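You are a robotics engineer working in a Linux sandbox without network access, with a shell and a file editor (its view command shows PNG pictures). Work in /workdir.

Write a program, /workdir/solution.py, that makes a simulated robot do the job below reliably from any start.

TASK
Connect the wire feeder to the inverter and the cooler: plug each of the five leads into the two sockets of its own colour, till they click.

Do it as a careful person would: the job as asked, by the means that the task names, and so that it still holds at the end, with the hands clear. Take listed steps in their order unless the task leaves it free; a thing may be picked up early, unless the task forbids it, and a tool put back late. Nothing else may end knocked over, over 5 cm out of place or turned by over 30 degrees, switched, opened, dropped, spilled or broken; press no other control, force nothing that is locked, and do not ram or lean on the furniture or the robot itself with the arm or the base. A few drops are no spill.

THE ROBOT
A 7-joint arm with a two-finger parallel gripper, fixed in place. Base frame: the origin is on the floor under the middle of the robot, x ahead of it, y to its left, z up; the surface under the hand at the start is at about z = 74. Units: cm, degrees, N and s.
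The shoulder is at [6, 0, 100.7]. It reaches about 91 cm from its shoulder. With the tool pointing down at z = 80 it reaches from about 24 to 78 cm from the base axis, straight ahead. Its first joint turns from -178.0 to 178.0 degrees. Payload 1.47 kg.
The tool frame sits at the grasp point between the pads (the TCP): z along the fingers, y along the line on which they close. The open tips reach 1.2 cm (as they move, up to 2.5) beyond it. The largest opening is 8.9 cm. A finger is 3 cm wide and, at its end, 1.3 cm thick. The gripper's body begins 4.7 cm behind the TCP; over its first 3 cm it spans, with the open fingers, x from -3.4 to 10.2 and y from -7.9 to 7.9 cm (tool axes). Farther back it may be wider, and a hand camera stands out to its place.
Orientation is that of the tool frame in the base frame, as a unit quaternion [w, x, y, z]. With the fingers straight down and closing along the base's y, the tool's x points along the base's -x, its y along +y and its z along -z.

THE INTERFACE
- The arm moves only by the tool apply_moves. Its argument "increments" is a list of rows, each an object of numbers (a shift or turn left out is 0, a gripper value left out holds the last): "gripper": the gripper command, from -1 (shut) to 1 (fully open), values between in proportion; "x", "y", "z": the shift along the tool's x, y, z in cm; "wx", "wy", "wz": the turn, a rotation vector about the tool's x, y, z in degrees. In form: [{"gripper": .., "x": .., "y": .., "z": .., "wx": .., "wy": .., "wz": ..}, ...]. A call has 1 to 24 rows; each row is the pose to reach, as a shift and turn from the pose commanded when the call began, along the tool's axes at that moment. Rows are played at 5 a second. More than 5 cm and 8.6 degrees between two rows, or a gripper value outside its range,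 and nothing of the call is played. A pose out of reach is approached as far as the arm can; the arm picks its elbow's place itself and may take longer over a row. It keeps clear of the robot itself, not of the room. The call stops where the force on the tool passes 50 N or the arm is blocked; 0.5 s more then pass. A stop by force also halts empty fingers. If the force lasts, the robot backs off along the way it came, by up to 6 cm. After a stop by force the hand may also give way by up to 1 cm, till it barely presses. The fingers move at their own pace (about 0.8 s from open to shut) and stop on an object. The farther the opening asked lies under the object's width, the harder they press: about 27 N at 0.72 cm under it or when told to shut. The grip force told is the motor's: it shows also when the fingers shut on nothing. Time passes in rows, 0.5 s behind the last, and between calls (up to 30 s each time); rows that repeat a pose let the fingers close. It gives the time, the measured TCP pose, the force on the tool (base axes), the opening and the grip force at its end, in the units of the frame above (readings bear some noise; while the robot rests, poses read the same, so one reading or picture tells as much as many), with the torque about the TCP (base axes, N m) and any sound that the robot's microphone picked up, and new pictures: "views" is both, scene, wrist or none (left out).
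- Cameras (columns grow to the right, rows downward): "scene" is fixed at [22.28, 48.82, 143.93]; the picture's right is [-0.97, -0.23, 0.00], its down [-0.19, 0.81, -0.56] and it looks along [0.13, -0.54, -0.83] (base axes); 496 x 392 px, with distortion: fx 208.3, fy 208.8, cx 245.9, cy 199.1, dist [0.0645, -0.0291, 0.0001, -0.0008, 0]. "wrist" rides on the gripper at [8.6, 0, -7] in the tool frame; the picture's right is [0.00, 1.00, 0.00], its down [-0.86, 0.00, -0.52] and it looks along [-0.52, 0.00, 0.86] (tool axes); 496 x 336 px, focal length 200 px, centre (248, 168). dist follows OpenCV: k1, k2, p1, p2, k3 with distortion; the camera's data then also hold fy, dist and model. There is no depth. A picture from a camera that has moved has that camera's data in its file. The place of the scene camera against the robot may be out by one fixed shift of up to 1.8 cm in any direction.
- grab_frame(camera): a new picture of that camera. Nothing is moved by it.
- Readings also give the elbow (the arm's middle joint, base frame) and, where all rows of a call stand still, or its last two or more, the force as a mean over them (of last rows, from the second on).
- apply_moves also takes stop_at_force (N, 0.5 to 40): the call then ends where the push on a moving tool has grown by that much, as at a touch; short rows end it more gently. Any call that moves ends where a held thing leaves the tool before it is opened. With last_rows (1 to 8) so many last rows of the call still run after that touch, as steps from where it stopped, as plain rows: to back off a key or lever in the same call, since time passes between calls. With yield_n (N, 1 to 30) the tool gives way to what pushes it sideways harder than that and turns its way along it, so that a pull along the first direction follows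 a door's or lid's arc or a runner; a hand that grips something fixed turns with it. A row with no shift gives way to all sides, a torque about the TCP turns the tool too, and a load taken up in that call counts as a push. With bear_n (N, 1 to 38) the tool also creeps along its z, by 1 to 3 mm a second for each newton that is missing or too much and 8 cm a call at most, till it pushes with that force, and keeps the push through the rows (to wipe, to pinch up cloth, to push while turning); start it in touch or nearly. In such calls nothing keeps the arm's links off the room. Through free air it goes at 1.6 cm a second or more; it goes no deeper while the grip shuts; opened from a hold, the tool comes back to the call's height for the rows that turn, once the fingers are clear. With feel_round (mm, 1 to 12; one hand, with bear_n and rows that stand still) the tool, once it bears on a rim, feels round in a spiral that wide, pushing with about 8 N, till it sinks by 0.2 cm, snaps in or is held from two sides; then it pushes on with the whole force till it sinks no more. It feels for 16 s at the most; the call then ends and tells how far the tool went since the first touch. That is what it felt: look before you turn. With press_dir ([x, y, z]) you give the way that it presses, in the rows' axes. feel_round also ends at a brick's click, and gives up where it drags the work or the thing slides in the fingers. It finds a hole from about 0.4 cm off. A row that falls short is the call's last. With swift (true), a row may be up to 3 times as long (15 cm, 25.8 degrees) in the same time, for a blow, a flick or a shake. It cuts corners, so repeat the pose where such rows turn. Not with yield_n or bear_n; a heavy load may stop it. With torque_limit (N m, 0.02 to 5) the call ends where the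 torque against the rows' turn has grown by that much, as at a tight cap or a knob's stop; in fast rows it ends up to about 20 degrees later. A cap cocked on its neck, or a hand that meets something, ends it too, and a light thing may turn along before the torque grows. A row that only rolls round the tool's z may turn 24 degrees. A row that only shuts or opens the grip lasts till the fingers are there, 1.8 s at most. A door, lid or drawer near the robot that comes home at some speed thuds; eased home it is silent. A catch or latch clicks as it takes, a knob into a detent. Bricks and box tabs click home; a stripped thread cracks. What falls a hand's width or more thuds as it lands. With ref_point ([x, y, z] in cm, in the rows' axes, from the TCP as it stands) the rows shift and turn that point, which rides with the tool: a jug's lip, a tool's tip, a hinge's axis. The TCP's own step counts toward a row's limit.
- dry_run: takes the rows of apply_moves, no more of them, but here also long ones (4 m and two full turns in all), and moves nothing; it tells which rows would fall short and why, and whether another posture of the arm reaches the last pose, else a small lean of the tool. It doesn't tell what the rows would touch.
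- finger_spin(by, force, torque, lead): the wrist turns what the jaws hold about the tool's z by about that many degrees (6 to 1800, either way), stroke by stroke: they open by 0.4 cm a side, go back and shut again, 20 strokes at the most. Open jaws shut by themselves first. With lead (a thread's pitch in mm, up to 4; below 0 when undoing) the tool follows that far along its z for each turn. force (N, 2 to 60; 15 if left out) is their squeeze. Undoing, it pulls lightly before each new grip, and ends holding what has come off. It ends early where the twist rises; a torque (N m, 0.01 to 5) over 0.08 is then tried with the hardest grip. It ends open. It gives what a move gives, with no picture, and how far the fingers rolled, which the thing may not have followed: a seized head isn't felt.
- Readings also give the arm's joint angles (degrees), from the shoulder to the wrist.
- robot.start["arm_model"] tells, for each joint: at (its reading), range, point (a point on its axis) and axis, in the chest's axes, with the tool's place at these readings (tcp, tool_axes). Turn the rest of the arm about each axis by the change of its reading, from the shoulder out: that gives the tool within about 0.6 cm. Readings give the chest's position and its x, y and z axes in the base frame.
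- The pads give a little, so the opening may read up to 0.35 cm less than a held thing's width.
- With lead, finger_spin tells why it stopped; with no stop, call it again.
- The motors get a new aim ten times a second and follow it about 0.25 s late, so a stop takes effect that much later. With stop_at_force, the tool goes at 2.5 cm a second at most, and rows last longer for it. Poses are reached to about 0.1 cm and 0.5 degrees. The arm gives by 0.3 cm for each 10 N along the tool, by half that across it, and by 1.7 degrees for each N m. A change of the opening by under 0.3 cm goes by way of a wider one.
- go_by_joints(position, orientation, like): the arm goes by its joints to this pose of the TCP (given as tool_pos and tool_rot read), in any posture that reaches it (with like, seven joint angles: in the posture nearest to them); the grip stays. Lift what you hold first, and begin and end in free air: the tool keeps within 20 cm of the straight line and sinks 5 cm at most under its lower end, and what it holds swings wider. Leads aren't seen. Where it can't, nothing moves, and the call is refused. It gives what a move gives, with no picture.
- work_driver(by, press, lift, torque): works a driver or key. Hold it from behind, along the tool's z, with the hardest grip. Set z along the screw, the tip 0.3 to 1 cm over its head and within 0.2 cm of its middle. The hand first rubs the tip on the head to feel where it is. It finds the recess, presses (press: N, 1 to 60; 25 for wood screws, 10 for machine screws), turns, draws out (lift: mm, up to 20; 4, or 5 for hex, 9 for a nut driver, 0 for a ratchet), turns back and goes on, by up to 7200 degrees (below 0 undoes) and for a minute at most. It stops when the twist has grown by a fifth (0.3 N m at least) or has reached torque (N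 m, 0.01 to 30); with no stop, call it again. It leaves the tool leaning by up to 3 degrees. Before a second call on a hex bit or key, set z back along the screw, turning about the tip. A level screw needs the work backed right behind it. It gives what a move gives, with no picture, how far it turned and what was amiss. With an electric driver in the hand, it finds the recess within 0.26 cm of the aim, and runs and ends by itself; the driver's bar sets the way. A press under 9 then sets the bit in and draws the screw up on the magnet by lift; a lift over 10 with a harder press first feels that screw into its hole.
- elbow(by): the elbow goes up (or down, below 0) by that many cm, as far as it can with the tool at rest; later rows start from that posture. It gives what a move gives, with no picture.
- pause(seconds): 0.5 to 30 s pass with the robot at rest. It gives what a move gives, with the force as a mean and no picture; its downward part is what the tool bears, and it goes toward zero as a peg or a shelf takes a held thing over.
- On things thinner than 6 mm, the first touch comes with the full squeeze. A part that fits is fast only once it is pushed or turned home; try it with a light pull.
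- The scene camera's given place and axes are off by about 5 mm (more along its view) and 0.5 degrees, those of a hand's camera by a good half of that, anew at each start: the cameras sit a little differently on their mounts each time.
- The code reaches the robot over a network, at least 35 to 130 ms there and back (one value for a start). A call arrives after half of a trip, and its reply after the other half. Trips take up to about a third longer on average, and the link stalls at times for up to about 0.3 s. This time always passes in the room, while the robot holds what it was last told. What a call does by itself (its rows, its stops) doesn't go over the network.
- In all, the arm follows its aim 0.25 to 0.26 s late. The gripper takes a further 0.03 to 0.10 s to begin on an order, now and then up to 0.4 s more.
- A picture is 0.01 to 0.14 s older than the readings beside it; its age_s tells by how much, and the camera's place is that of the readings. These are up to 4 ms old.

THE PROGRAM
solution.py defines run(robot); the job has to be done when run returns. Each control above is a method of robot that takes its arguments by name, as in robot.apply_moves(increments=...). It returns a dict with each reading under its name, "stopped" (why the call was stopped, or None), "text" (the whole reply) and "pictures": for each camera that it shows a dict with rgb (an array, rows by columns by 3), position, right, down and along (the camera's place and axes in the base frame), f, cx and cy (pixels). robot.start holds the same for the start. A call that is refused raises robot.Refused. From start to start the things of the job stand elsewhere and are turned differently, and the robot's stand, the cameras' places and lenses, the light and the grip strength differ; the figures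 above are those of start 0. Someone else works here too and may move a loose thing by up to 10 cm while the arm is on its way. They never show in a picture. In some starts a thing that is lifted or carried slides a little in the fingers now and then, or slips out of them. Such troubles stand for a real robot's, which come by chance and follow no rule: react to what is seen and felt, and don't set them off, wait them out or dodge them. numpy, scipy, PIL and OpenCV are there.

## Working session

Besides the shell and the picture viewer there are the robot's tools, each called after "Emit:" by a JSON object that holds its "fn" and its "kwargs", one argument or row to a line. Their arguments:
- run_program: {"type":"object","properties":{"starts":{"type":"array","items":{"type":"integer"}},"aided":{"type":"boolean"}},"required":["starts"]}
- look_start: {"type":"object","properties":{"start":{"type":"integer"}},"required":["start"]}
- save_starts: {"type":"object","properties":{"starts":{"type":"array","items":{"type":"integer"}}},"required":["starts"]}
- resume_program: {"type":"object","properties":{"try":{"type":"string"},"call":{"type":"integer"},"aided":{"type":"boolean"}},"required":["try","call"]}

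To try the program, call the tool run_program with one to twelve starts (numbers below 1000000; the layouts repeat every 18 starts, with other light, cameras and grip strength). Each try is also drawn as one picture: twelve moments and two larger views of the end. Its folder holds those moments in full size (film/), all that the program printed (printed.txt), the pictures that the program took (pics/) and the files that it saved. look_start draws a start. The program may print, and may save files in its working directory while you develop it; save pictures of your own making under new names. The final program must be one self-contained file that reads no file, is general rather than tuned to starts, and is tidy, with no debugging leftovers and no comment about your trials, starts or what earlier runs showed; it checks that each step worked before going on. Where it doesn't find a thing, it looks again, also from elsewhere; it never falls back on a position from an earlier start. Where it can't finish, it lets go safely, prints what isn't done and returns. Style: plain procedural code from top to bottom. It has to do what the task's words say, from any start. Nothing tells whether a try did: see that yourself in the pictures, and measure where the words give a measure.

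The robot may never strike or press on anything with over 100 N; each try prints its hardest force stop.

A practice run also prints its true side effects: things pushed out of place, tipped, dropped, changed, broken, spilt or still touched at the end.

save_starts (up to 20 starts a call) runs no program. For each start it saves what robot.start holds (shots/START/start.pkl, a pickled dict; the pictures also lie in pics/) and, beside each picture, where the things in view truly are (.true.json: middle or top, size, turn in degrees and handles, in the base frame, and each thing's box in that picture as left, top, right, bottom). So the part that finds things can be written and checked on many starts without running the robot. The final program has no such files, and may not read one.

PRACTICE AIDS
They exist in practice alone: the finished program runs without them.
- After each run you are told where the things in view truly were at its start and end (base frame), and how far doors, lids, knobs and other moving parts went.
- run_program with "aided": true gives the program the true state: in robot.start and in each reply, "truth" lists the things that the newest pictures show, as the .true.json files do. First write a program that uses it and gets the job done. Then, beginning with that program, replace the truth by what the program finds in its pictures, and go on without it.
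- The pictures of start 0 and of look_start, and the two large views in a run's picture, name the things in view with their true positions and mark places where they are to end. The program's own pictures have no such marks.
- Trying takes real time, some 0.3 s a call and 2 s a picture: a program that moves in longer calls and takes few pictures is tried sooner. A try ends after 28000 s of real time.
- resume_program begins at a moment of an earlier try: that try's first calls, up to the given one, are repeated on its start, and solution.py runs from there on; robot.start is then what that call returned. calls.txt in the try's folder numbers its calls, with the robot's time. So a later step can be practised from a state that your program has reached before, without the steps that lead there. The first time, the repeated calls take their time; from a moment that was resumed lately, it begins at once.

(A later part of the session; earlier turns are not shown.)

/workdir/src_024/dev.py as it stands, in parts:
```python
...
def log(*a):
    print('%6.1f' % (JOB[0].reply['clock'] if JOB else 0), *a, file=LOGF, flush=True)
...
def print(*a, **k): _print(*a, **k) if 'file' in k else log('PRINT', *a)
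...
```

```bash
cd /workdir; cat src/b_arm.py; grep -n "def standing_out" -A 30 src/e_leads.py; cat src/dev.py
```

```text
# ---------------------------------------------------------------- the arm
# With the camera on the robot's side of the hand, the last joint is near one end of its range
# or the other. "Wind" (+1 or -1) is the end in use; changing it takes almost a full turn.

def forward(job, joints):
    """The tool's place and axes, and each joint's axis and place, at these joint angles."""
    model = job.arm
    axes, shift = np.eye(3), np.zeros(3)
    spins, pivots = [], []
    for axis, point, rest, angle in zip(model["axis"], model["point"], model["at"], joints):
        spins.append(axes @ axis)
        pivots.append(axes @ point + shift)
        step = turn(np.multiply(axis, angle - rest))
        shift = shift + axes @ (point - step @ point)
        axes = axes @ step
    return (axes @ model["tcp"] + shift + job.chest, axes @ np.transpose(model["tool_axes"]),
            np.array(spins), np.array(pivots) + job.chest)


def azimuth(job, place):
    return yaw_of(place - job.shoulder)


def posture(job, place, axes, wind):
    """Joint angles for a pose, elbow high and far from the limits, and the strain in them."""
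    low, high = np.array(job.arm["range"]).T
    toward = azimuth(job, place)
    twist = wrap(yaw_of(axes[:, 1]) - 90.0 - toward)
    swing = wind * np.clip(25.0 - wind * twist, 0.0, 50.0)
    joints = np.array([toward + swing, 25.0, -swing, 120.0, wind * 20.0 + swing, 35.0,
                       wind * min(180.0 - wind * twist, 150.0)])
    for k in range(60):
        at, at_axes, spins, pivots = forward(job, joints)
        error = np.r_[(place - at) / 30.0, cv2.Rodrigues(axes @ at_axes.T)[0].ravel()]
        jacobian = np.vstack([np.cross(spins, at - pivots).T / 30.0, spins.T])
        inverse = jacobian.T @ np.linalg.inv(jacobian @ jacobian.T + 1e-3 * np.eye(6))
        wish = 0.5 * (np.clip((low + 30 - joints) / 30, 0, None) ** 2
                      - np.clip((joints - high + 30) / 30, 0, None) ** 2)
        wish[:3] += np.cross(spins[:3], pivots[3] - pivots[:3])[:, 2] / 300.0
        step = inverse @ error + (k < 50) * (wish - inverse @ jacobian @ wish)
        step *= 0.2 / max(np.abs(step).max(), 0.2)
        joints = np.clip(joints + np.degrees(step), low + 4, high - 4)
    if np.abs(error).max() > 0.004:
        return joints, np.inf
    return joints, max(0.0, 25.0 - min((joints - low).min(), (high - joints).min()))


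def take_reading(job, reply):
    w, x, y, z = reply["tool_rot"]
    job.reply = reply
    job.place = np.array(reply["tool_pos"], float)
    job.axes = Rotation.from_quat([x, y, z, w]).as_matrix()
    job.force = np.array(reply.get("mean force", reply["wrist_force"]), float)
    job.wind = 1 if reply["joint angles"][6] > 0 else -1
    job.heard.update(str(reply.get("heard") or "").replace(",", " ").split())


def grip_command(opening):
    return float(np.clip(2.0 * opening / FULL_OPENING - 1.0, -1.0, 1.0))


def rows_along(job, poses, step=4.5, degrees=8.0):
    """Rows that lead in straight lines from the present pose through these poses."""
    rows, place, axes = [], job.place, job.axes
    for next_place, next_axes in poses:
        swing = turn_between(axes, next_axes)
        count = int(max(np.linalg.norm(next_place - place) / step,
                        np.linalg.norm(swing) / degrees)) + 1
        for part in np.arange(1, count + 1) / count:
            shift = job.axes.T @ (place + part * (next_place - place) - job.place)
            spin = turn_between(job.axes, axes @ turn(part * swing))
            rows.append(dict(zip(("x", "y", "z", "wx", "wy", "wz"), map(float, np.r_[shift, spin]))))
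        place, axes = next_place, next_axes
    return rows


def play(job, rows, **options):
    """Play rows; True if they ran to their end."""
    take_reading(job, job.robot.apply_moves(increments=rows, **options))
    return not job.reply["stopped"] and "out of reach" not in job.reply["text"]


def move(job, place, axes, step=4.5, opening=None, **options):
    """Move the tool in a straight line; True if it got there."""
    while True:
        rows = rows_along(job, [(place, axes)], step)
        if opening is not None:
            rows[0]["gripper"] = grip_command(opening)
        if len(rows) <= 24:
            return play(job, rows, **options)
        if not play(job, rows[:24], **options):
            return False


def feel_along(job, place, axes, force):
    """Move gently, till this force lasts against the tool; True if it got there."""
    for count in range(8):
        before, borne = job.place, np.linalg.norm(job.force) if count else 0.0
        if move(job, place, axes, step=2.0, stop_at_force=max(force - 0.7 * borne, 2.5)):
            return True
        stuck = np.linalg.norm(job.place - before) < 0.25
        if lost_hold(job):
            break
        if np.linalg.norm(job.place - place) < 0.2 and np.linalg.norm(turn_between(job.axes, axes)) < 2.0:
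            return True
        if job.reply["stopped"]:
            play(job, 3 * (rows_along(job, [(place, axes)], 0.5, 3.0)[:1] if stuck else [{}]))
            if np.linalg.norm(job.force) > 0.85 * force or lost_hold(job):
                break
        elif stuck and not lower_elbow(job):
            break
    return False


def lower_elbow(job):
    """Lower the elbow, which may let the arm reach further; False if it hardly moves."""
    before = job.reply["elbow"][2]
    try:
        take_reading(job, job.robot.elbow(by=-4.0))
    except job.robot.Refused:
        pass
    return job.reply["elbow"][2] < before - 0.5


def pressing(job):
    return np.linalg.norm(job.force) > 3.5


def lost_hold(job):
    return "left the tool" in str(job.reply["stopped"])


def within_reach(job, poses):
    rows = rows_along(job, poses, step=100.0, degrees=45.0)
    return "fall short" not in job.robot.dry_run(increments=rows)["text"]


def set_fingers(job, opening):
    play(job, [{"gripper": grip_command(opening)}])


def go_by_joints(job, place, axes, wind):
    """Go to a pose in an easy posture; False if the robot finds no way there."""
    x, y, z, w = Rotation.from_matrix(axes).as_quat()
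    joints, _ = posture(job, place, axes, wind)
    try:
        take_reading(job, job.robot.go_by_joints(
            position=place.tolist(), orientation=[float(v) for v in (w, x, y, z)], like=joints.tolist()))
    except job.robot.Refused:
        return False
    return True


def home_pose(job, toward, wind, radius=32.0, height=36.0):
    """A pose near the robot and higher than the machines."""
    place = job.shoulder + radius * heading(toward)
    place[2] = job.origin[2] + height
    return place, tool_axes(toward + 20.0 * wind, 5.0)


def rewind(job, toward, wind):
    """Sort out the arm's posture, high over the bench, for work in this direction."""
    here = azimuth(job, job.place)
    for here, there, radius, height in ((here, toward, 32, 36), (here, here, 40, 44),
                                        (job.yaw, job.yaw, 46, 44), (job.yaw - 20, job.yaw, 36, 40)):
        if not move(job, *home_pose(job, here, job.wind, radius, height)) and job.place[2] < job.origin[2] + 20.0:
            move(job, job.place + UP * (job.origin[2] + 24.0 - job.place[2]), job.axes)
        if go_by_joints(job, *home_pose(job, there, wind, radius, height), wind):
            if there != toward:
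                move(job, *home_pose(job, toward, wind))
            return
    raise Trouble("the arm can't change its posture")


def travel(job, place, axes, wind, **options):
    """Take the empty hand through free air to a pose, changing posture first if need be."""
    if wind != job.wind or not within_reach(job, [(place, axes)]):
        rewind(job, azimuth(job, place), wind)
    return move(job, place, axes, **options)


290:def standing_out(job, views, socket):
291-    """How far the body of the plug in a socket stands out from it; 0 if the socket is empty."""
292-    colour = SOCKETS[socket][0]
293-    outs, radius, shares = np.arange(2.6, 6.6, 0.1), PLUG_RADIUS[colour], []
294-    for view in sorted(views, key=lambda view: np.linalg.norm(view.place - job.sockets[socket]))[:3]:
295-        sight = unit(view.place - job.sockets[socket] + 2 * HALF_BODY * job.inward)
296-        sideways, slant = unit(np.cross(job.inward, sight)), 0.6 * radius * abs(sight @ job.inward)
297-        points = (job.sockets[socket] - (outs + slant)[:, None, None] * job.inward
298-                  + np.linspace(-1.3, 1.3, 27)[:, None] * sideways)
299-        seen = view.plain.ravel()[pixel_index(view, points)[0]]
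300-        if (seen != HIDDEN).all():
301-            shares.append((seen == label_of(colour)).sum(axis=1) * 0.1 / (2.0 * radius))
302-    thick = np.median(shares, axis=0) > 0.66 if shares else [False]
303-    return outs[0] + 0.1 * np.sum(thick) if any(thick[:8]) else 0.0
304-
305-


# ---- development wrapper
import pickle, time, traceback, zlib
np.set_printoptions(precision=1, suppress=True, linewidth=200)
DUMP, LOGF, VIEWS, JOB = [], open('log.txt', 'w'), [], []
def log(*a):
    print('%6.1f' % (JOB[0].reply['clock'] if JOB else 0), *a, file=LOGF, flush=True)
def bc(p): return np.array(bench_coords(JOB[0], np.asarray(p, float)))
def pl(p): return '%s %s y%.0f p%.0f s%.2f f%.2f n%d' % (p.colour, bc(p.centre), wrap(yaw_of(p.direction) - JOB[0].yaw), pitch_of(p.direction), p.score, p.fit, len(p.cable))
def gr(g): return 'None' if g is None else 'cost %.1f wind %d open %.1f body %d roll %s at %s' % (g.cost, g.wind, g.opening, g.on_body, getattr(g, 'roll', None), bc(g.place)) + ' back %.1f' % g.back
def wrap_fn(name, after=None, before=None):
    old = globals()[name]
    def new(*a, **k):
        if before: before(*a, **k)
        try:
            r = old(*a, **k)
        except Trouble as t:
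            if name in ('work_on', 'check_sockets', 'untangle', 'draw_into_view'): log('!! TROUBLE', t)
            raise
        if after: after(r, *a, **k)
        return r
    globals()[name] = new
def _view(v, job, reply):
    if not JOB: JOB.append(job)
    v.truth = reply.get('truth'); v.n = len(VIEWS)
    VIEWS.append({**{k: x for k, x in vars(v).items() if k in ('focal','centre','given_place','given_axes','tool_place','tool_axes','opening','truth')}, 'png': cv2.imencode('.png', v.rgb)[1], 'clock': reply['clock']})
wrap_fn('make_view', _view)
wrap_fn('measure_table', lambda r, job, views: log('table', job.table_end, job.table_depth))
def _scene(s, job, views, colours):
    DUMP.append(dict(clock=job.reply['clock'], colours=list(colours), views=[v.n for v in views], call=CALLS[0],
        job=pickle.loads(pickle.dumps({k: v for k, v in vars(job).items() if k not in ('robot', 'reply')}))))
    log('scene', len(DUMP) - 1, 'call', CALLS[0], 'pics', [v.n for v in views], 'plugged', sorted(job.plugged))
    T = {(t['name'], tuple(t['centre'])): t for v in views for t in (v.truth or []) if 'plug' in t['name']}
    for c, ps in s.plugs.items():
        if len(ps) < len(free_sockets(job, c)): log('    MISSING', c)
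        for p in ps:
            ts = [t for t in T.values() if t['name'] == c + ' plug']; e = ''
            if ts:
                t = min(ts, key=lambda t: np.linalg.norm(t['centre'] - p.centre)); d = p.centre - t['centre']
                err = np.r_[d @ p.direction, d @ np.cross(UP, p.direction), d[2], (yaw_of(p.direction) - t['yaw']) % 180 - 90, abs(pitch_of(p.direction)) - abs(t['tilt'] - 90)]
                e = 'err %s' % err
                if np.abs(err[:3]).max() > .45 or np.abs(err[3:]).max() > 6: e += ' BAD'
            if len(colours) == 1 or 'BAD' in e: log('   ', pl(p), e)
wrap_fn('read_scene', _scene)
wrap_fn('work_on', before=lambda job, views, task: log('== work', pl(task.plug), '-> socket', task.socket, 'cost %.1f' % task.cost, 'loops', task.loops, 'TRAP' * bool(trap(job, task))))
wrap_fn('untangle', before=lambda job, scene, c: log('== work', c, 'HOIST'))
wrap_fn('draw_into_view', before=lambda job, views, s: log('== work', SOCKETS[s][0], 'DRAW', s))
wrap_fn('plug_in', before=lambda job, task, g: log('  plug_in', gr(g)))
def mv(m):
    h = holding(m.grasp, m.grasp.place, m.grasp.axes)
    return gr(m.grasp) + ' total %.1f to %s y%.0f' % (m.cost, bc(m.place + m.axes @ h.centre), wrap(yaw_of(m.axes @ h.direction) - JOB[0].yaw))
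wrap_fn('move_plug', before=lambda job, ms: log('  shifting', mv(ms[0]) if ms else None, '| next', ['%.0f%s' % (m.cost, 'cb'[m.grasp.on_body]) for m in ms[1:6]]))
wrap_fn('lay_down', before=lambda job, m: log('  lay at', bc(m.place)))
wrap_fn('standing_out', lambda p, job, views, s: log('  socket', s, s in job.plugged, '%.1f' % p))
wrap_fn('plug_in_anew', before=lambda job, views, s, e: log('  PRESS', s))
wrap_fn('approach', lambda r, *a: r or log('  approach: out of reach'))
wrap_fn('take', lambda r, job, g: log('  took', job.reply['grip_width'], 'firm', r[1], 'lean %.0f' % r[0].lean, 'short %.2f' % ((g.place - job.place) @ g.axes[:, 2])))
wrap_fn('push_home', lambda r, job, g, held, socket: log('  pushed', r, 'tip err', np.round(np.array([job.right, job.inward, UP]) @ (job.place + job.axes @ held.tip - job.sockets[socket]), 2).tolist()))
_print = print
def print(*a, **k): _print(*a, **k) if 'file' in k else log('PRINT', *a)
CALLS, TRACK = [0], []
def _reading(r, job, reply):
    CALLS[0] += 1
    TRACK.append((reply['clock'], reply['tool_pos'], reply['joint angles'], reply['wrist_force'], reply['grip_width']))
    if JOB and not (reply.get('heard') == 'snap' and 'sank' in str(reply.get('stopped'))) and (reply.get('stopped') or reply.get('heard') or 'out of reach' in reply.get('text', '')):
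        log('     .', str(reply.get('stopped'))[:70], reply.get('heard') or '', 'REACH' * ('out of reach' in reply['text']), bc(job.place), 'F', reply['wrist_force'], 'w', reply['grip_width'], *([np.round(reply['joint angles']).astype(int).tolist()] if 'out of reach' in reply['text'] else []))
wrap_fn('take_reading', _reading)
_run = run
def run(robot):
    try:
        _run(robot)
    except Exception:
        log(traceback.format_exc()); raise
    finally:
        log('END plugged', sorted(JOB[0].plugged))
        for k in range(0, len(VIEWS), 100): pickle.dump([v.pop('png') for v in VIEWS[k:k + 100]], open('png%d.pkl' % (k // 100), 'wb'))
        pickle.dump(dict(track=TRACK, scenes=DUMP, views=VIEWS, job={k: v for k, v in vars(JOB[0]).items() if k not in ('robot', 'reply')}), open('dump.pkl', 'wb'))
```

```bash
cd /workdir; sh sm.sh 024_start319 | cut -c1-200; echo; sh sm.sh 024_start327 | cut -c1-200; cat sm.sh; cat tl.py | head -40
```

```text
62 yellow [-32. 9. 1.] y-16 > 4 c1.7 [black]  |Mb0.1/1.9 to [-32. 15. 0.9] y0
168 black [-14. 15.5 1.1] y-37 > 0 c0.1  |P0.2 OK
262 black [-12.6 17.2 1.1] y-79 > 3 c0.7  |P0.7 !it slipped out of the fingers
349 black [-15.2 11.4 1.2] y-56 > 3 c0.7  |P0.7 OK
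443 red [3.5 6.5 0.8] y-10 > 9 c0.0 [blue, green, yellow]  |Mb0.0/0.9 to [3.5 14. 0.8] y0
506 red [-1.7 12.8 0.8] y-6 > 7 c12.0 [blue, green, yellow]  |Mb0.0/0.6 to [-1.7 18.9 0.8] y0
572 green [10.7 15.6 0.8] y-22 > 2 c0.6  |P0.0 OK
665 blue [23.5 7.6 0.8] y-17 > 6 c0.0  |P0.0 OK
740 blue [20.9 11.2 0.8] y-54 > 8 c0.8  |P0.8 OK
818 yellow [-31.9 14.7 0.9] y-4 > 4 c3.7  |P1.2 OK
913 yellow [-24.5 14.2 1. ] y68 > 1 c12.0  |Mc4.6/17.0 to [-24.4 9.7 1. ] y56 w0.6
979 yellow [-24.3 10.5 1. ] y58 > 1 c2.4  |P2.1 OK
1065 red [-8. 14.4 0.9] y38 > 9 c19.5 TRAP |Mc3.8/6.0 to [-2. 9.9 0.9] y38 w0.61
1133 red [-2.2 9.3 0.8] y34 > 9 c19.5  |Mb2.8/4.6 to [2.3 18.3 0.8] y9
1201 red [-6.7 19.4 0.8] y20 > 7 c23.8 [green]  |Mb0.0/0.0 to [-6.7 22.4 0.8] y0
1258 green [-10.4 4.1 1.1] y-19 > 5 c12.0 TRAP |Mc11.7/20.9 to [-1.4 11.6 1.1] y-53 w0.58
1327 green [-6.7 5.9 0.9] y-34 > 5 c12.0 TRAP |Mc7.4/16.7 to [2.3 13.4 0.9] y-64 w0.59
1411 green [-7.1 4.8 0.9] y-28 > 5 c12.0 TRAP |Mc7.9/16.2 to [0.4 7.9 1. ] y-47 w0.63
1513 green [-7.1 3.9 1.1] y-26 > 5 c12.0 TRAP |Mc7.5/17.3 to [-2.8 15.8 0.9] y-63 w0.59
1624 green [-7.7 4.6 1. ] y-26 > 5 c12.0 TRAP |P8.5 !no grip: the fingers stopped 3.9 cm short and 
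1724 green [-7.7 4.6 0.9] y-26 > 5 c12.0 TRAP |Mc4.9/17.3 to [2.8 12.1 0.9] y-58 w0.63
1849 green [-3.7 7.4 0.9] y-43 > 5 c10.6  |P11.0 !the lead is held back on the way
1948 green [-4.6 8. 0.9] y-43 > 5 c11.1  |P11.3 !the lead is held back on the way
2051 green [-7.9 5. 0.9] y-25 > 5 c12.0 TRAP |Mc6.0/18.1 to [-3.4 15.5 0.9] y-61 w0.68 (pop) yellow-OUT
2166 red [0.7 21.6 0.8] y-2 > 9 c6.8  |P0.5 OK
2265 red [9.5 15.1 0.9] y71 > 7 c4.6  |Mc4.4/9.4 to [6.5 22.6 0.8] y94 w0.62
2357 red [10. 14.2 0.8] y67 > 7 c1.4  |P1.1 OK
2457 green [-6.5 6.7 0.9] y-36 > 5 c1.6  |P1.6 OK
2540 yellow [-10.4 4. 1.4] y29 > 4 c12.0 TRAP |M none !the hand can't get at it
2563 yellow [-10.4 4. 1.4] y29 > 4 c12.0 TRAP |M none !the hand can't get at it
2585 yellow [-10.4 4. 1.4] y29 > 4 c12.0 TRAP |M none !the hand can't get at it
2629 yellow [-10.4 4. 1.4] y30 > 4 c12.0 TRAP |P11.5 !no grip: the fingers stopped 3.3 cm short and 
2709 yellow [-10.5 3.7 1.3] y26 > 4 c12.0 TRAP |M none !the hand can't get at it
2762 yellow [-10.6 3.6 1.3] y25 > 4 c12.0 TRAP |M none !the hand can't get at it
2812 yellow [-10.5 3.7 1.3] y26 > 4 c12.0 TRAP |M none !the hand can't get at it
2861 yellow [-10.6 3.7 1.3] y25 > 4 c12.0 TRAP |M none !the hand can't get at it
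2909 yellow [-10.6 3.7 1.3] y26 > 4 c12.0 TRAP |P22.7 !no grip: the fingers stopped 3.4 cm short and 
2991 yellow [-10.6 3.7 1.3] y26 > 4 c12.0 TRAP |M none !the hand can't get at it
3043 yellow [-10.6 3.7 1.3] y25 > 4 c12.0 TRAP |M none !the hand can't get at it
3092 yellow [-10.5 3.7 1.3] y25 > 4 c12.0 TRAP |M none !the hand can't get at it
3138 yellow [-10.5 3.7 1.3] y26 > 4 c12.0 TRAP |Mc3.9/8.9 to [-6.1 6.7 1.3] y12 w0.54
3219 yellow [-14.6 8.2 1.2] y7 > 4 c12.0 TRAP |P20.5 !no grip: the fingers stopped 2.2 cm short and 
3302 yellow [-14.6 8.1 1. ] y6 > 4 c12.0 TRAP |P23.3 !no grip: the fingers stopped 2.1 cm short and 
3387 yellow [-14.8 8.2 1.1] y6 > 4 c12.0 TRAP |P30.5 !no grip: the fingers stopped 1.4 cm short and 
3474 yellow [-14.9 8.2 1.1] y7 > 4 c12.0 TRAP |P30.4 !no grip: the fingers stopped 1.7 cm short and 
3559 yellow [-14.9 8.4 1.1] y6 > 4 c12.0 TRAP |Mb8.3/29.7 to [-2.9 20.4 0.9] y-43 !no grip: the fingers stopped 1.8 cm short and 
3661 yellow [-14.8 8.4 1.1] y5 > 4 c12.0 TRAP |P36.6 !no grip: the fingers stopped 1.5 cm short and 
3740 yellow [-14.6 8.3 1.1] y3 > 4 c12.0 TRAP |Mc6.5/31.3 to [-16.2 21.8 1.1] y-55 w0.74
3848 yellow [-15. 8.6 1.2] y4 > 4 c12.0 TRAP |Mc11.1/19.9 to [-7.5 10.1 1.2] y-14 w0.56
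3951 yellow [-13.8 8.7 1.2] y-5 > 4 c12.0 TRAP |P31.4 !no grip: the fingers stopped 2.4 cm short and 
4027 yellow [-14.6 8.8 1.1] y2 > 4 c12.0 TRAP |P41.8 !no grip: the fingers stopped 1.4 cm short and 
4106 yellow [-14.7 8.7 1.1] y1 > 4 c12.0 TRAP |Mc4.5/20.2 to [-8.7 10.2 1.1] y-15 w0.52
4207 yellow [-8.8 10.1 0.9] y-24 > 4 c0.5  |P0.5 OK
4275.1 END plugged [0, 1, 2, 3, 4, 5, 6, 7, 8, 9]

61 black [-16. 11.7 1.1] y-15 > 0 c3.6 [yellow]  |Mb0.0/1.6 to [-7. 17.8 1.1] y0
173 black [-9.6 17.9 1.1] y11 > 0 c12.0 [yellow]  |Mc3.3/5.4 to [-11.1 21. 1.1] y10 w0.7
262 yellow [-22.6 14.8 0.9] y4 > 4 c0.0  |P0.0 OK
345 yellow [-25.3 13.9 1. ] y62 > 1 c1.3  |P1.4 OK
432 black [-11.4 19.5 1.1] y19 > 0 c19.2 TRAP |P1.7 !the lead is held back on the way
573 blue [27.4 14.7 1. ] y-51 > 6 c12.0 [black, green, red]  |Mc3.8/6.5 to [31.9 20.6 1. ] y-51 w0.61
686 green [16.1 18.4 1. ] y34 > 5 c22.2 [black, red]  |Mb0.0/1.1 to [19.2 23. 0.8] y8
808 red [4. 14.7 0.8] y-7 > 9 c0.0  |P0.0 OK
919 red [9.8 11.7 0.9] y59 > 7 c0.1  |P0.0 OK
1024 black [-15.9 22.5 1.1] y0 > 0 c6.8  |P0.0 NOCLICK !it doesn't click
1223 black [-19. 22.5 1.1] y1 > 0 c6.8  |P0.0 OK
1322 black [-13.6 17.5 1.1] y-78 > 3 c0.7  |P0.7 OK
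1413 green [17.2 22.9 0.8] y-7 > 2 c9.2  |Mc3.5/4.9 to [12.7 23. 0.8] y-6 w0.62
1474 green [11.5 23. 0.8] y4 > 2 c0.9  |P0.9 OK
1552 blue HOIST |Mc5.0/17.5 to [11.8 17.8 0.4] y-52 w0.61
1675 green [-4.2 12.1 0.8] y-59 > 5 c2.0  |P1.5 OK
1771 blue [11.4 17.6 0.9] y-73 > 6 c22.1  |Mc4.0/8.8 to [8.4 17.6 0.8] y-73 w0.65
1854 blue [10.6 20.5 0.8] y-61 > 8 c4.0  |P4.4 OK
1932 blue [10.3 6. 0.9] y28 > 6 c12.0 TRAP |Mc15.0/30.6 to [7.3 19.6 0.9] y79 !no grip: the fingers stopped 0.6 cm short and 
1992 blue [9.4 6.1 0.9] y32 > 6 c12.0  |M none !the hand can't get at it
2015 blue [9.4 6.1 0.9] y32 > 6 c12.0  |Mc19.5/28.6 to [0.4 16.6 0.9] y72 w0.65
2097 blue [8.3 6.4 0.9] y35 > 6 c12.0  |P14.9 !no grip: the fingers stopped 3.4 cm short and 
2171 blue [8.3 6.3 0.9] y34 > 6 c12.0  |P19.4 !no grip: the fingers stopped 3.0 cm short and 
2246 blue [8.3 6.3 0.9] y34 > 6 c12.0  |P21.1 !no grip: the fingers stopped 3.2 cm short and 
2327 blue [8.3 6. 0.9] y33 > 6 c12.0  |Mc15.9/23.5 to [5.3 9.1 0.9] y46 w0.67
2415 blue [6.3 7.2 0.9] y41 > 6 c3.6  |P1.0 OK
2484.3 END plugged [0, 1, 2, 3, 4, 5, 6, 7, 8, 9]
# sm.sh run : one line for each round
awk '/== work/{if(l)print l; l=$1" "$4" "$0; sub(/^.*== work /,"",l); gsub(/ +/," ",l); gsub(/\[ /,"[",l); sub(/ p-?[0-9]+ s.* -> socket/," >",l); sub(/ cost /," c",l); sub(/ loops \[\]/,"",l); sub(/ loops /," ",l); gsub(/[\047]/,"",l); l=int($1)" "l}
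/  plug_in/{l=l" |P"$4}
/  shifting/{x=$0; gsub(/ +/," ",x); gsub(/\[ /,"[",x); if($3=="None")l=l" |M none"; else{sub(/^.* total /,"",x); sub(/ \| next.*/,"",x); l=l" |M"($10?"b":"c")$4"/"x}}
/  took/{if($5!="True")l=l" w"$3}
/  pushed/{l=l" "($3=="True"?"OK":"NOCLICK")}
/TROUBLE/{x=$0; sub(/^.*TROUBLE /,"",x); l=l" !"substr(x,1,46)}
/ pop| thud/{l=l" ("($0~/ pop/?"pop":"thud")")"}
/approach: out/{l=l" REACH"}
/come out/{l=l" "$4"-OUT"}
/END|Traceback|Error/{print l; l=""; print}' runs/$1/log.txt
# tl.py run t... -> top views of the last survey scene at or before each time
from off import *
from multiprocessing import Pool
def one(a):
    run,t=a; S=dump(run)['scenes']; k=[i for i,e in enumerate(S) if len(e['colours'])==5 and e['clock']<=t+1][-1]
    job,views,cols,T=get_scene(run,k); sc=read_scene(job,views,COLOURS); im=top(job,sc,6)[:,30:]
    im=np.ascontiguousarray(im); cv2.putText(im,'%s:%d t%d'%(run[4:],k,t),(5,198),0,.4,(255,255,255),1); return im
A=[]
for a in sys.argv[1:]:
    if 'start' in a: run=a
    else: A.append((run,int(a)))
cv2.imwrite('tmp/a.png',grid(Pool(2).map(one,A,1),3))
```

```bash
cd /workdir; for r in runs/022_start3* runs/024_start3*; do python3 - "$r" <<'E'
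import sys,re,numpy as np
r=sys.argv[1]; n=0; ev=[]; last=''
for l in open(r+'/log.txt'):
    if 'pushed True' in l: n+=1
    m=re.search(r"     \. (.*?) \[.*F \[(.*?)\]",l)
    if m and not any(w in m.group(1) for w in ('sank','felt','snap')):
        F=np.linalg.norm([float(x) for x in m.group(2).split(',')])
        if F>6.5: ev.append((n,round(F)))
print(r[5:],ev[:30])
E
done; grep -E "^ *(19[0-9][0-9]|2[0-3][0-9][0-9])\." runs/024_start327/log.txt | cut -c1-170 | grep "  \. " | head -40
```

```text
022_start306 []
022_start307 []
022_start308 []
022_start309 []
022_start310 []
022_start311 []
022_start312 []
022_start313 [(5, 8)]
022_start314 []
022_start315 []
022_start316 []
022_start317 []
024_start318 []
024_start319 [(7, 8), (7, 7), (7, 8), (7, 8), (7, 8)]
024_start320 []
024_start321 []
024_start322 []
024_start323 [(9, 7)]
024_start324 []
024_start325 []
024_start326 []
024_start327 []
024_start328 []
024_start329 []
1958.3      . stopped in row 5: the force on the tool changed by as much as was aske   [21.2 21.6  3.5] F [1.7, 0.0, 2.8] w 2.04
1960.5      . stopped in row 1: the force on the tool changed by as much as was aske   [21.1 21.6  3.5] F [1.0, -0.3, 3.5] w 2.04
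2043.4      . stopped in row 1: the force on the tool changed by as much as was aske   [13.  11.6  2.8] F [0.1, 0.0, 3.7] w 0.65
2047.5      . stopped in row 1: the force on the tool changed by as much as was aske   [12.4 11.8  4.2] F [2.4, -0.5, -1.2] w 0.65
2049.7      . stopped in row 1: the force on the tool changed by as much as was aske   [12.2 11.9  4.2] F [4.7, -0.6, -1.5] w 0.65
2123.6      . stopped in row 4: the force on the tool changed by as much as was aske   [9.7 8.5 6.4] F [-2.1, -0.4, 3.0] w 2.79
2125.9      . stopped in row 1: the force on the tool changed by as much as was aske   [9.7 8.4 6.4] F [-2.4, -0.2, 4.2] w 2.79
2197.5      . stopped in row 4: the force on the tool changed by as much as was aske   [10.2  9.2  6.2] F [-3.2, -1.0, 1.8] w 2.79
2199.8      . stopped in row 1: the force on the tool changed by as much as was aske   [10.2  9.1  6. ] F [-2.2, -0.2, 2.4] w 2.76
2245.5      . None  REACH [26.3 16.8 18.6] F [-0.6, 0.4, -0.6] w 8.89 [-37, 65, 13, 23, -27, 115, 144]
2274.8      . stopped in row 4: the force on the tool changed by as much as was aske   [9.5 8.3 6.5] F [-3.7, -1.4, 3.3] w 2.78
2277.1      . stopped in row 1: the force on the tool changed by as much as was aske   [9.6 8.2 6.3] F [-1.6, -0.6, 2.7] w 2.76
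2279.4      . stopped in row 1: the force on the tool changed by as much as was aske   [9.5 8.2 6.3] F [-2.3, -1.1, 4.2] w 2.76
2354.9      . stopped in row 5: the force on the tool changed by as much as was aske   [14.4 15.4  2.6] F [0.1, -1.0, 0.6] w 2.0
2361.3      . stopped in row 2: the force on the tool changed by as much as was aske   [13.4 15.7  4. ] F [2.7, 0.6, 0.0] w 0.67
2363.6      . stopped in row 1: the force on the tool changed by as much as was aske   [13.3 15.7  4.1] F [2.2, -0.5, -0.3] w 0.67
```

```bash
cd /workdir; export OMP_NUM_THREADS=1; python3 tl.py 024_start319 572 665 818 913 1065 1258 024_start327 1675 1771 1854 1932 2097 2415; cat pv.py; for r in runs/022_start3* runs/024_start3* runs/021_* runs/020_*; do sh sm.sh $(basename $r) 2>/dev/null; done | grep -oE "(TRAP)? *\|P[0-9.]+ .{0,22}" | awk '{t=($1=="TRAP"); s=$0; sub(/^.*\|P/,"",s); split(s,a," "); if(a[1]>=5) print a[1], (t?"TRAP":"-"), a[2], a[3], a[4]}' | sort -n
```

```text
# pv.py run:scene ... -> the planner's choice on top views
from off import *
def one(a):
    run,t=a; k=[i for i,e in enumerate(dump(run)['scenes']) if len(e['colours'])==5 and e['clock']<=t+1][-1]; job,views,cols,T=get_scene(run,k); K=6; a=run+' t%d'%t
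    sc=read_scene(job,views,COLOURS); im=top(job,sc,K); t0=time.time()
    px=lambda p:np.stack([(bench_coords(job,p)[0]+46)*K,bench_coords(job,p)[1]*K],-1).astype(np.int32)
    for c in COLOURS: cv2.polylines(im,[px(loop_path(job,c))],False,tuple(int(x*.45) for x in LP[label_of(c)]),1)
    task=choose_task(job,sc); txt='none'
    if task:
        g=plugging_grasps(job,task.plug,task.socket); txt='%s->%d %s g%.0f'%(task.plug.colour[:4],task.socket,''.join(c[0] if c!='black' else 'k' for c in task.loops),g[0].cost if g else 99)
        cv2.circle(im,tuple(px(task.plug.centre)),14,(0,160,255),2)
        if 1:
            ms=possible_moves(job,task)
            if ms:
                m=ms[0]; h=holding(m.grasp,m.grasp.place,m.grasp.axes); c=m.place+m.axes@h.centre; d=m.axes@h.direction
                cv2.arrowedLine(im,tuple(px(c-1.9*d)),tuple(px(c+3*d)),(0,160,255),2); cv2.line(im,tuple(px(m.grasp.place)),tuple(px(m.place)),(255,255,0),1)
                txt+=' T'*bool(trap(job,task))+' move %.0f/%.0f %s'%(m.grasp.cost,m.cost,'body' if m.grasp.on_body else 'cable')
    cv2.putText(im,a[4:]+' r%.0f '%bench_coords(job,job.shoulder)[0]+txt+' %.0fs'%(time.time()-t0),(5,198),0,.42,(255,255,255),1); return im
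from multiprocessing import Pool
A=[]
for a in sys.argv[1:]:
    if 'start' in a: run=a
    else: A.append((run,int(a)))
cv2.imwrite('tmp/a.png',grid(Pool(2).map(one,A,1),3))
5.0 - OK  
5.0 - OK  
5.0 - OK  
5.1 - OK  
5.2 - OK  
5.3 - OK  
5.5 - OK  
5.7 - OK  
5.7 - OK  
5.7 - OK  
5.9 - OK  
6.0 - OK  
6.3 - OK  
6.6 - !it slipped out
6.7 - OK  
6.8 - OK  
6.8 - OK  
7.0 - OK  
7.6 - OK  
8.5 TRAP !no grip: the
9.0 - OK  
9.3 - (thud) OK 
9.9 - (pop) OK yellow-OUT
11.0 - !the lead is
11.2 - OK  
11.3 - !the lead is
11.5 TRAP !no grip: the
12.7 - !the lead is
14.9 - !no grip: the
19.4 - !no grip: the
20.5 TRAP !no grip: the
21.1 - !no grip: the
22.7 TRAP !no grip: the
23.3 TRAP !no grip: the
30.4 TRAP !no grip: the
30.5 TRAP !no grip: the
31.4 TRAP !no grip: the
36.6 TRAP !no grip: the
41.8 TRAP !no grip: the
```

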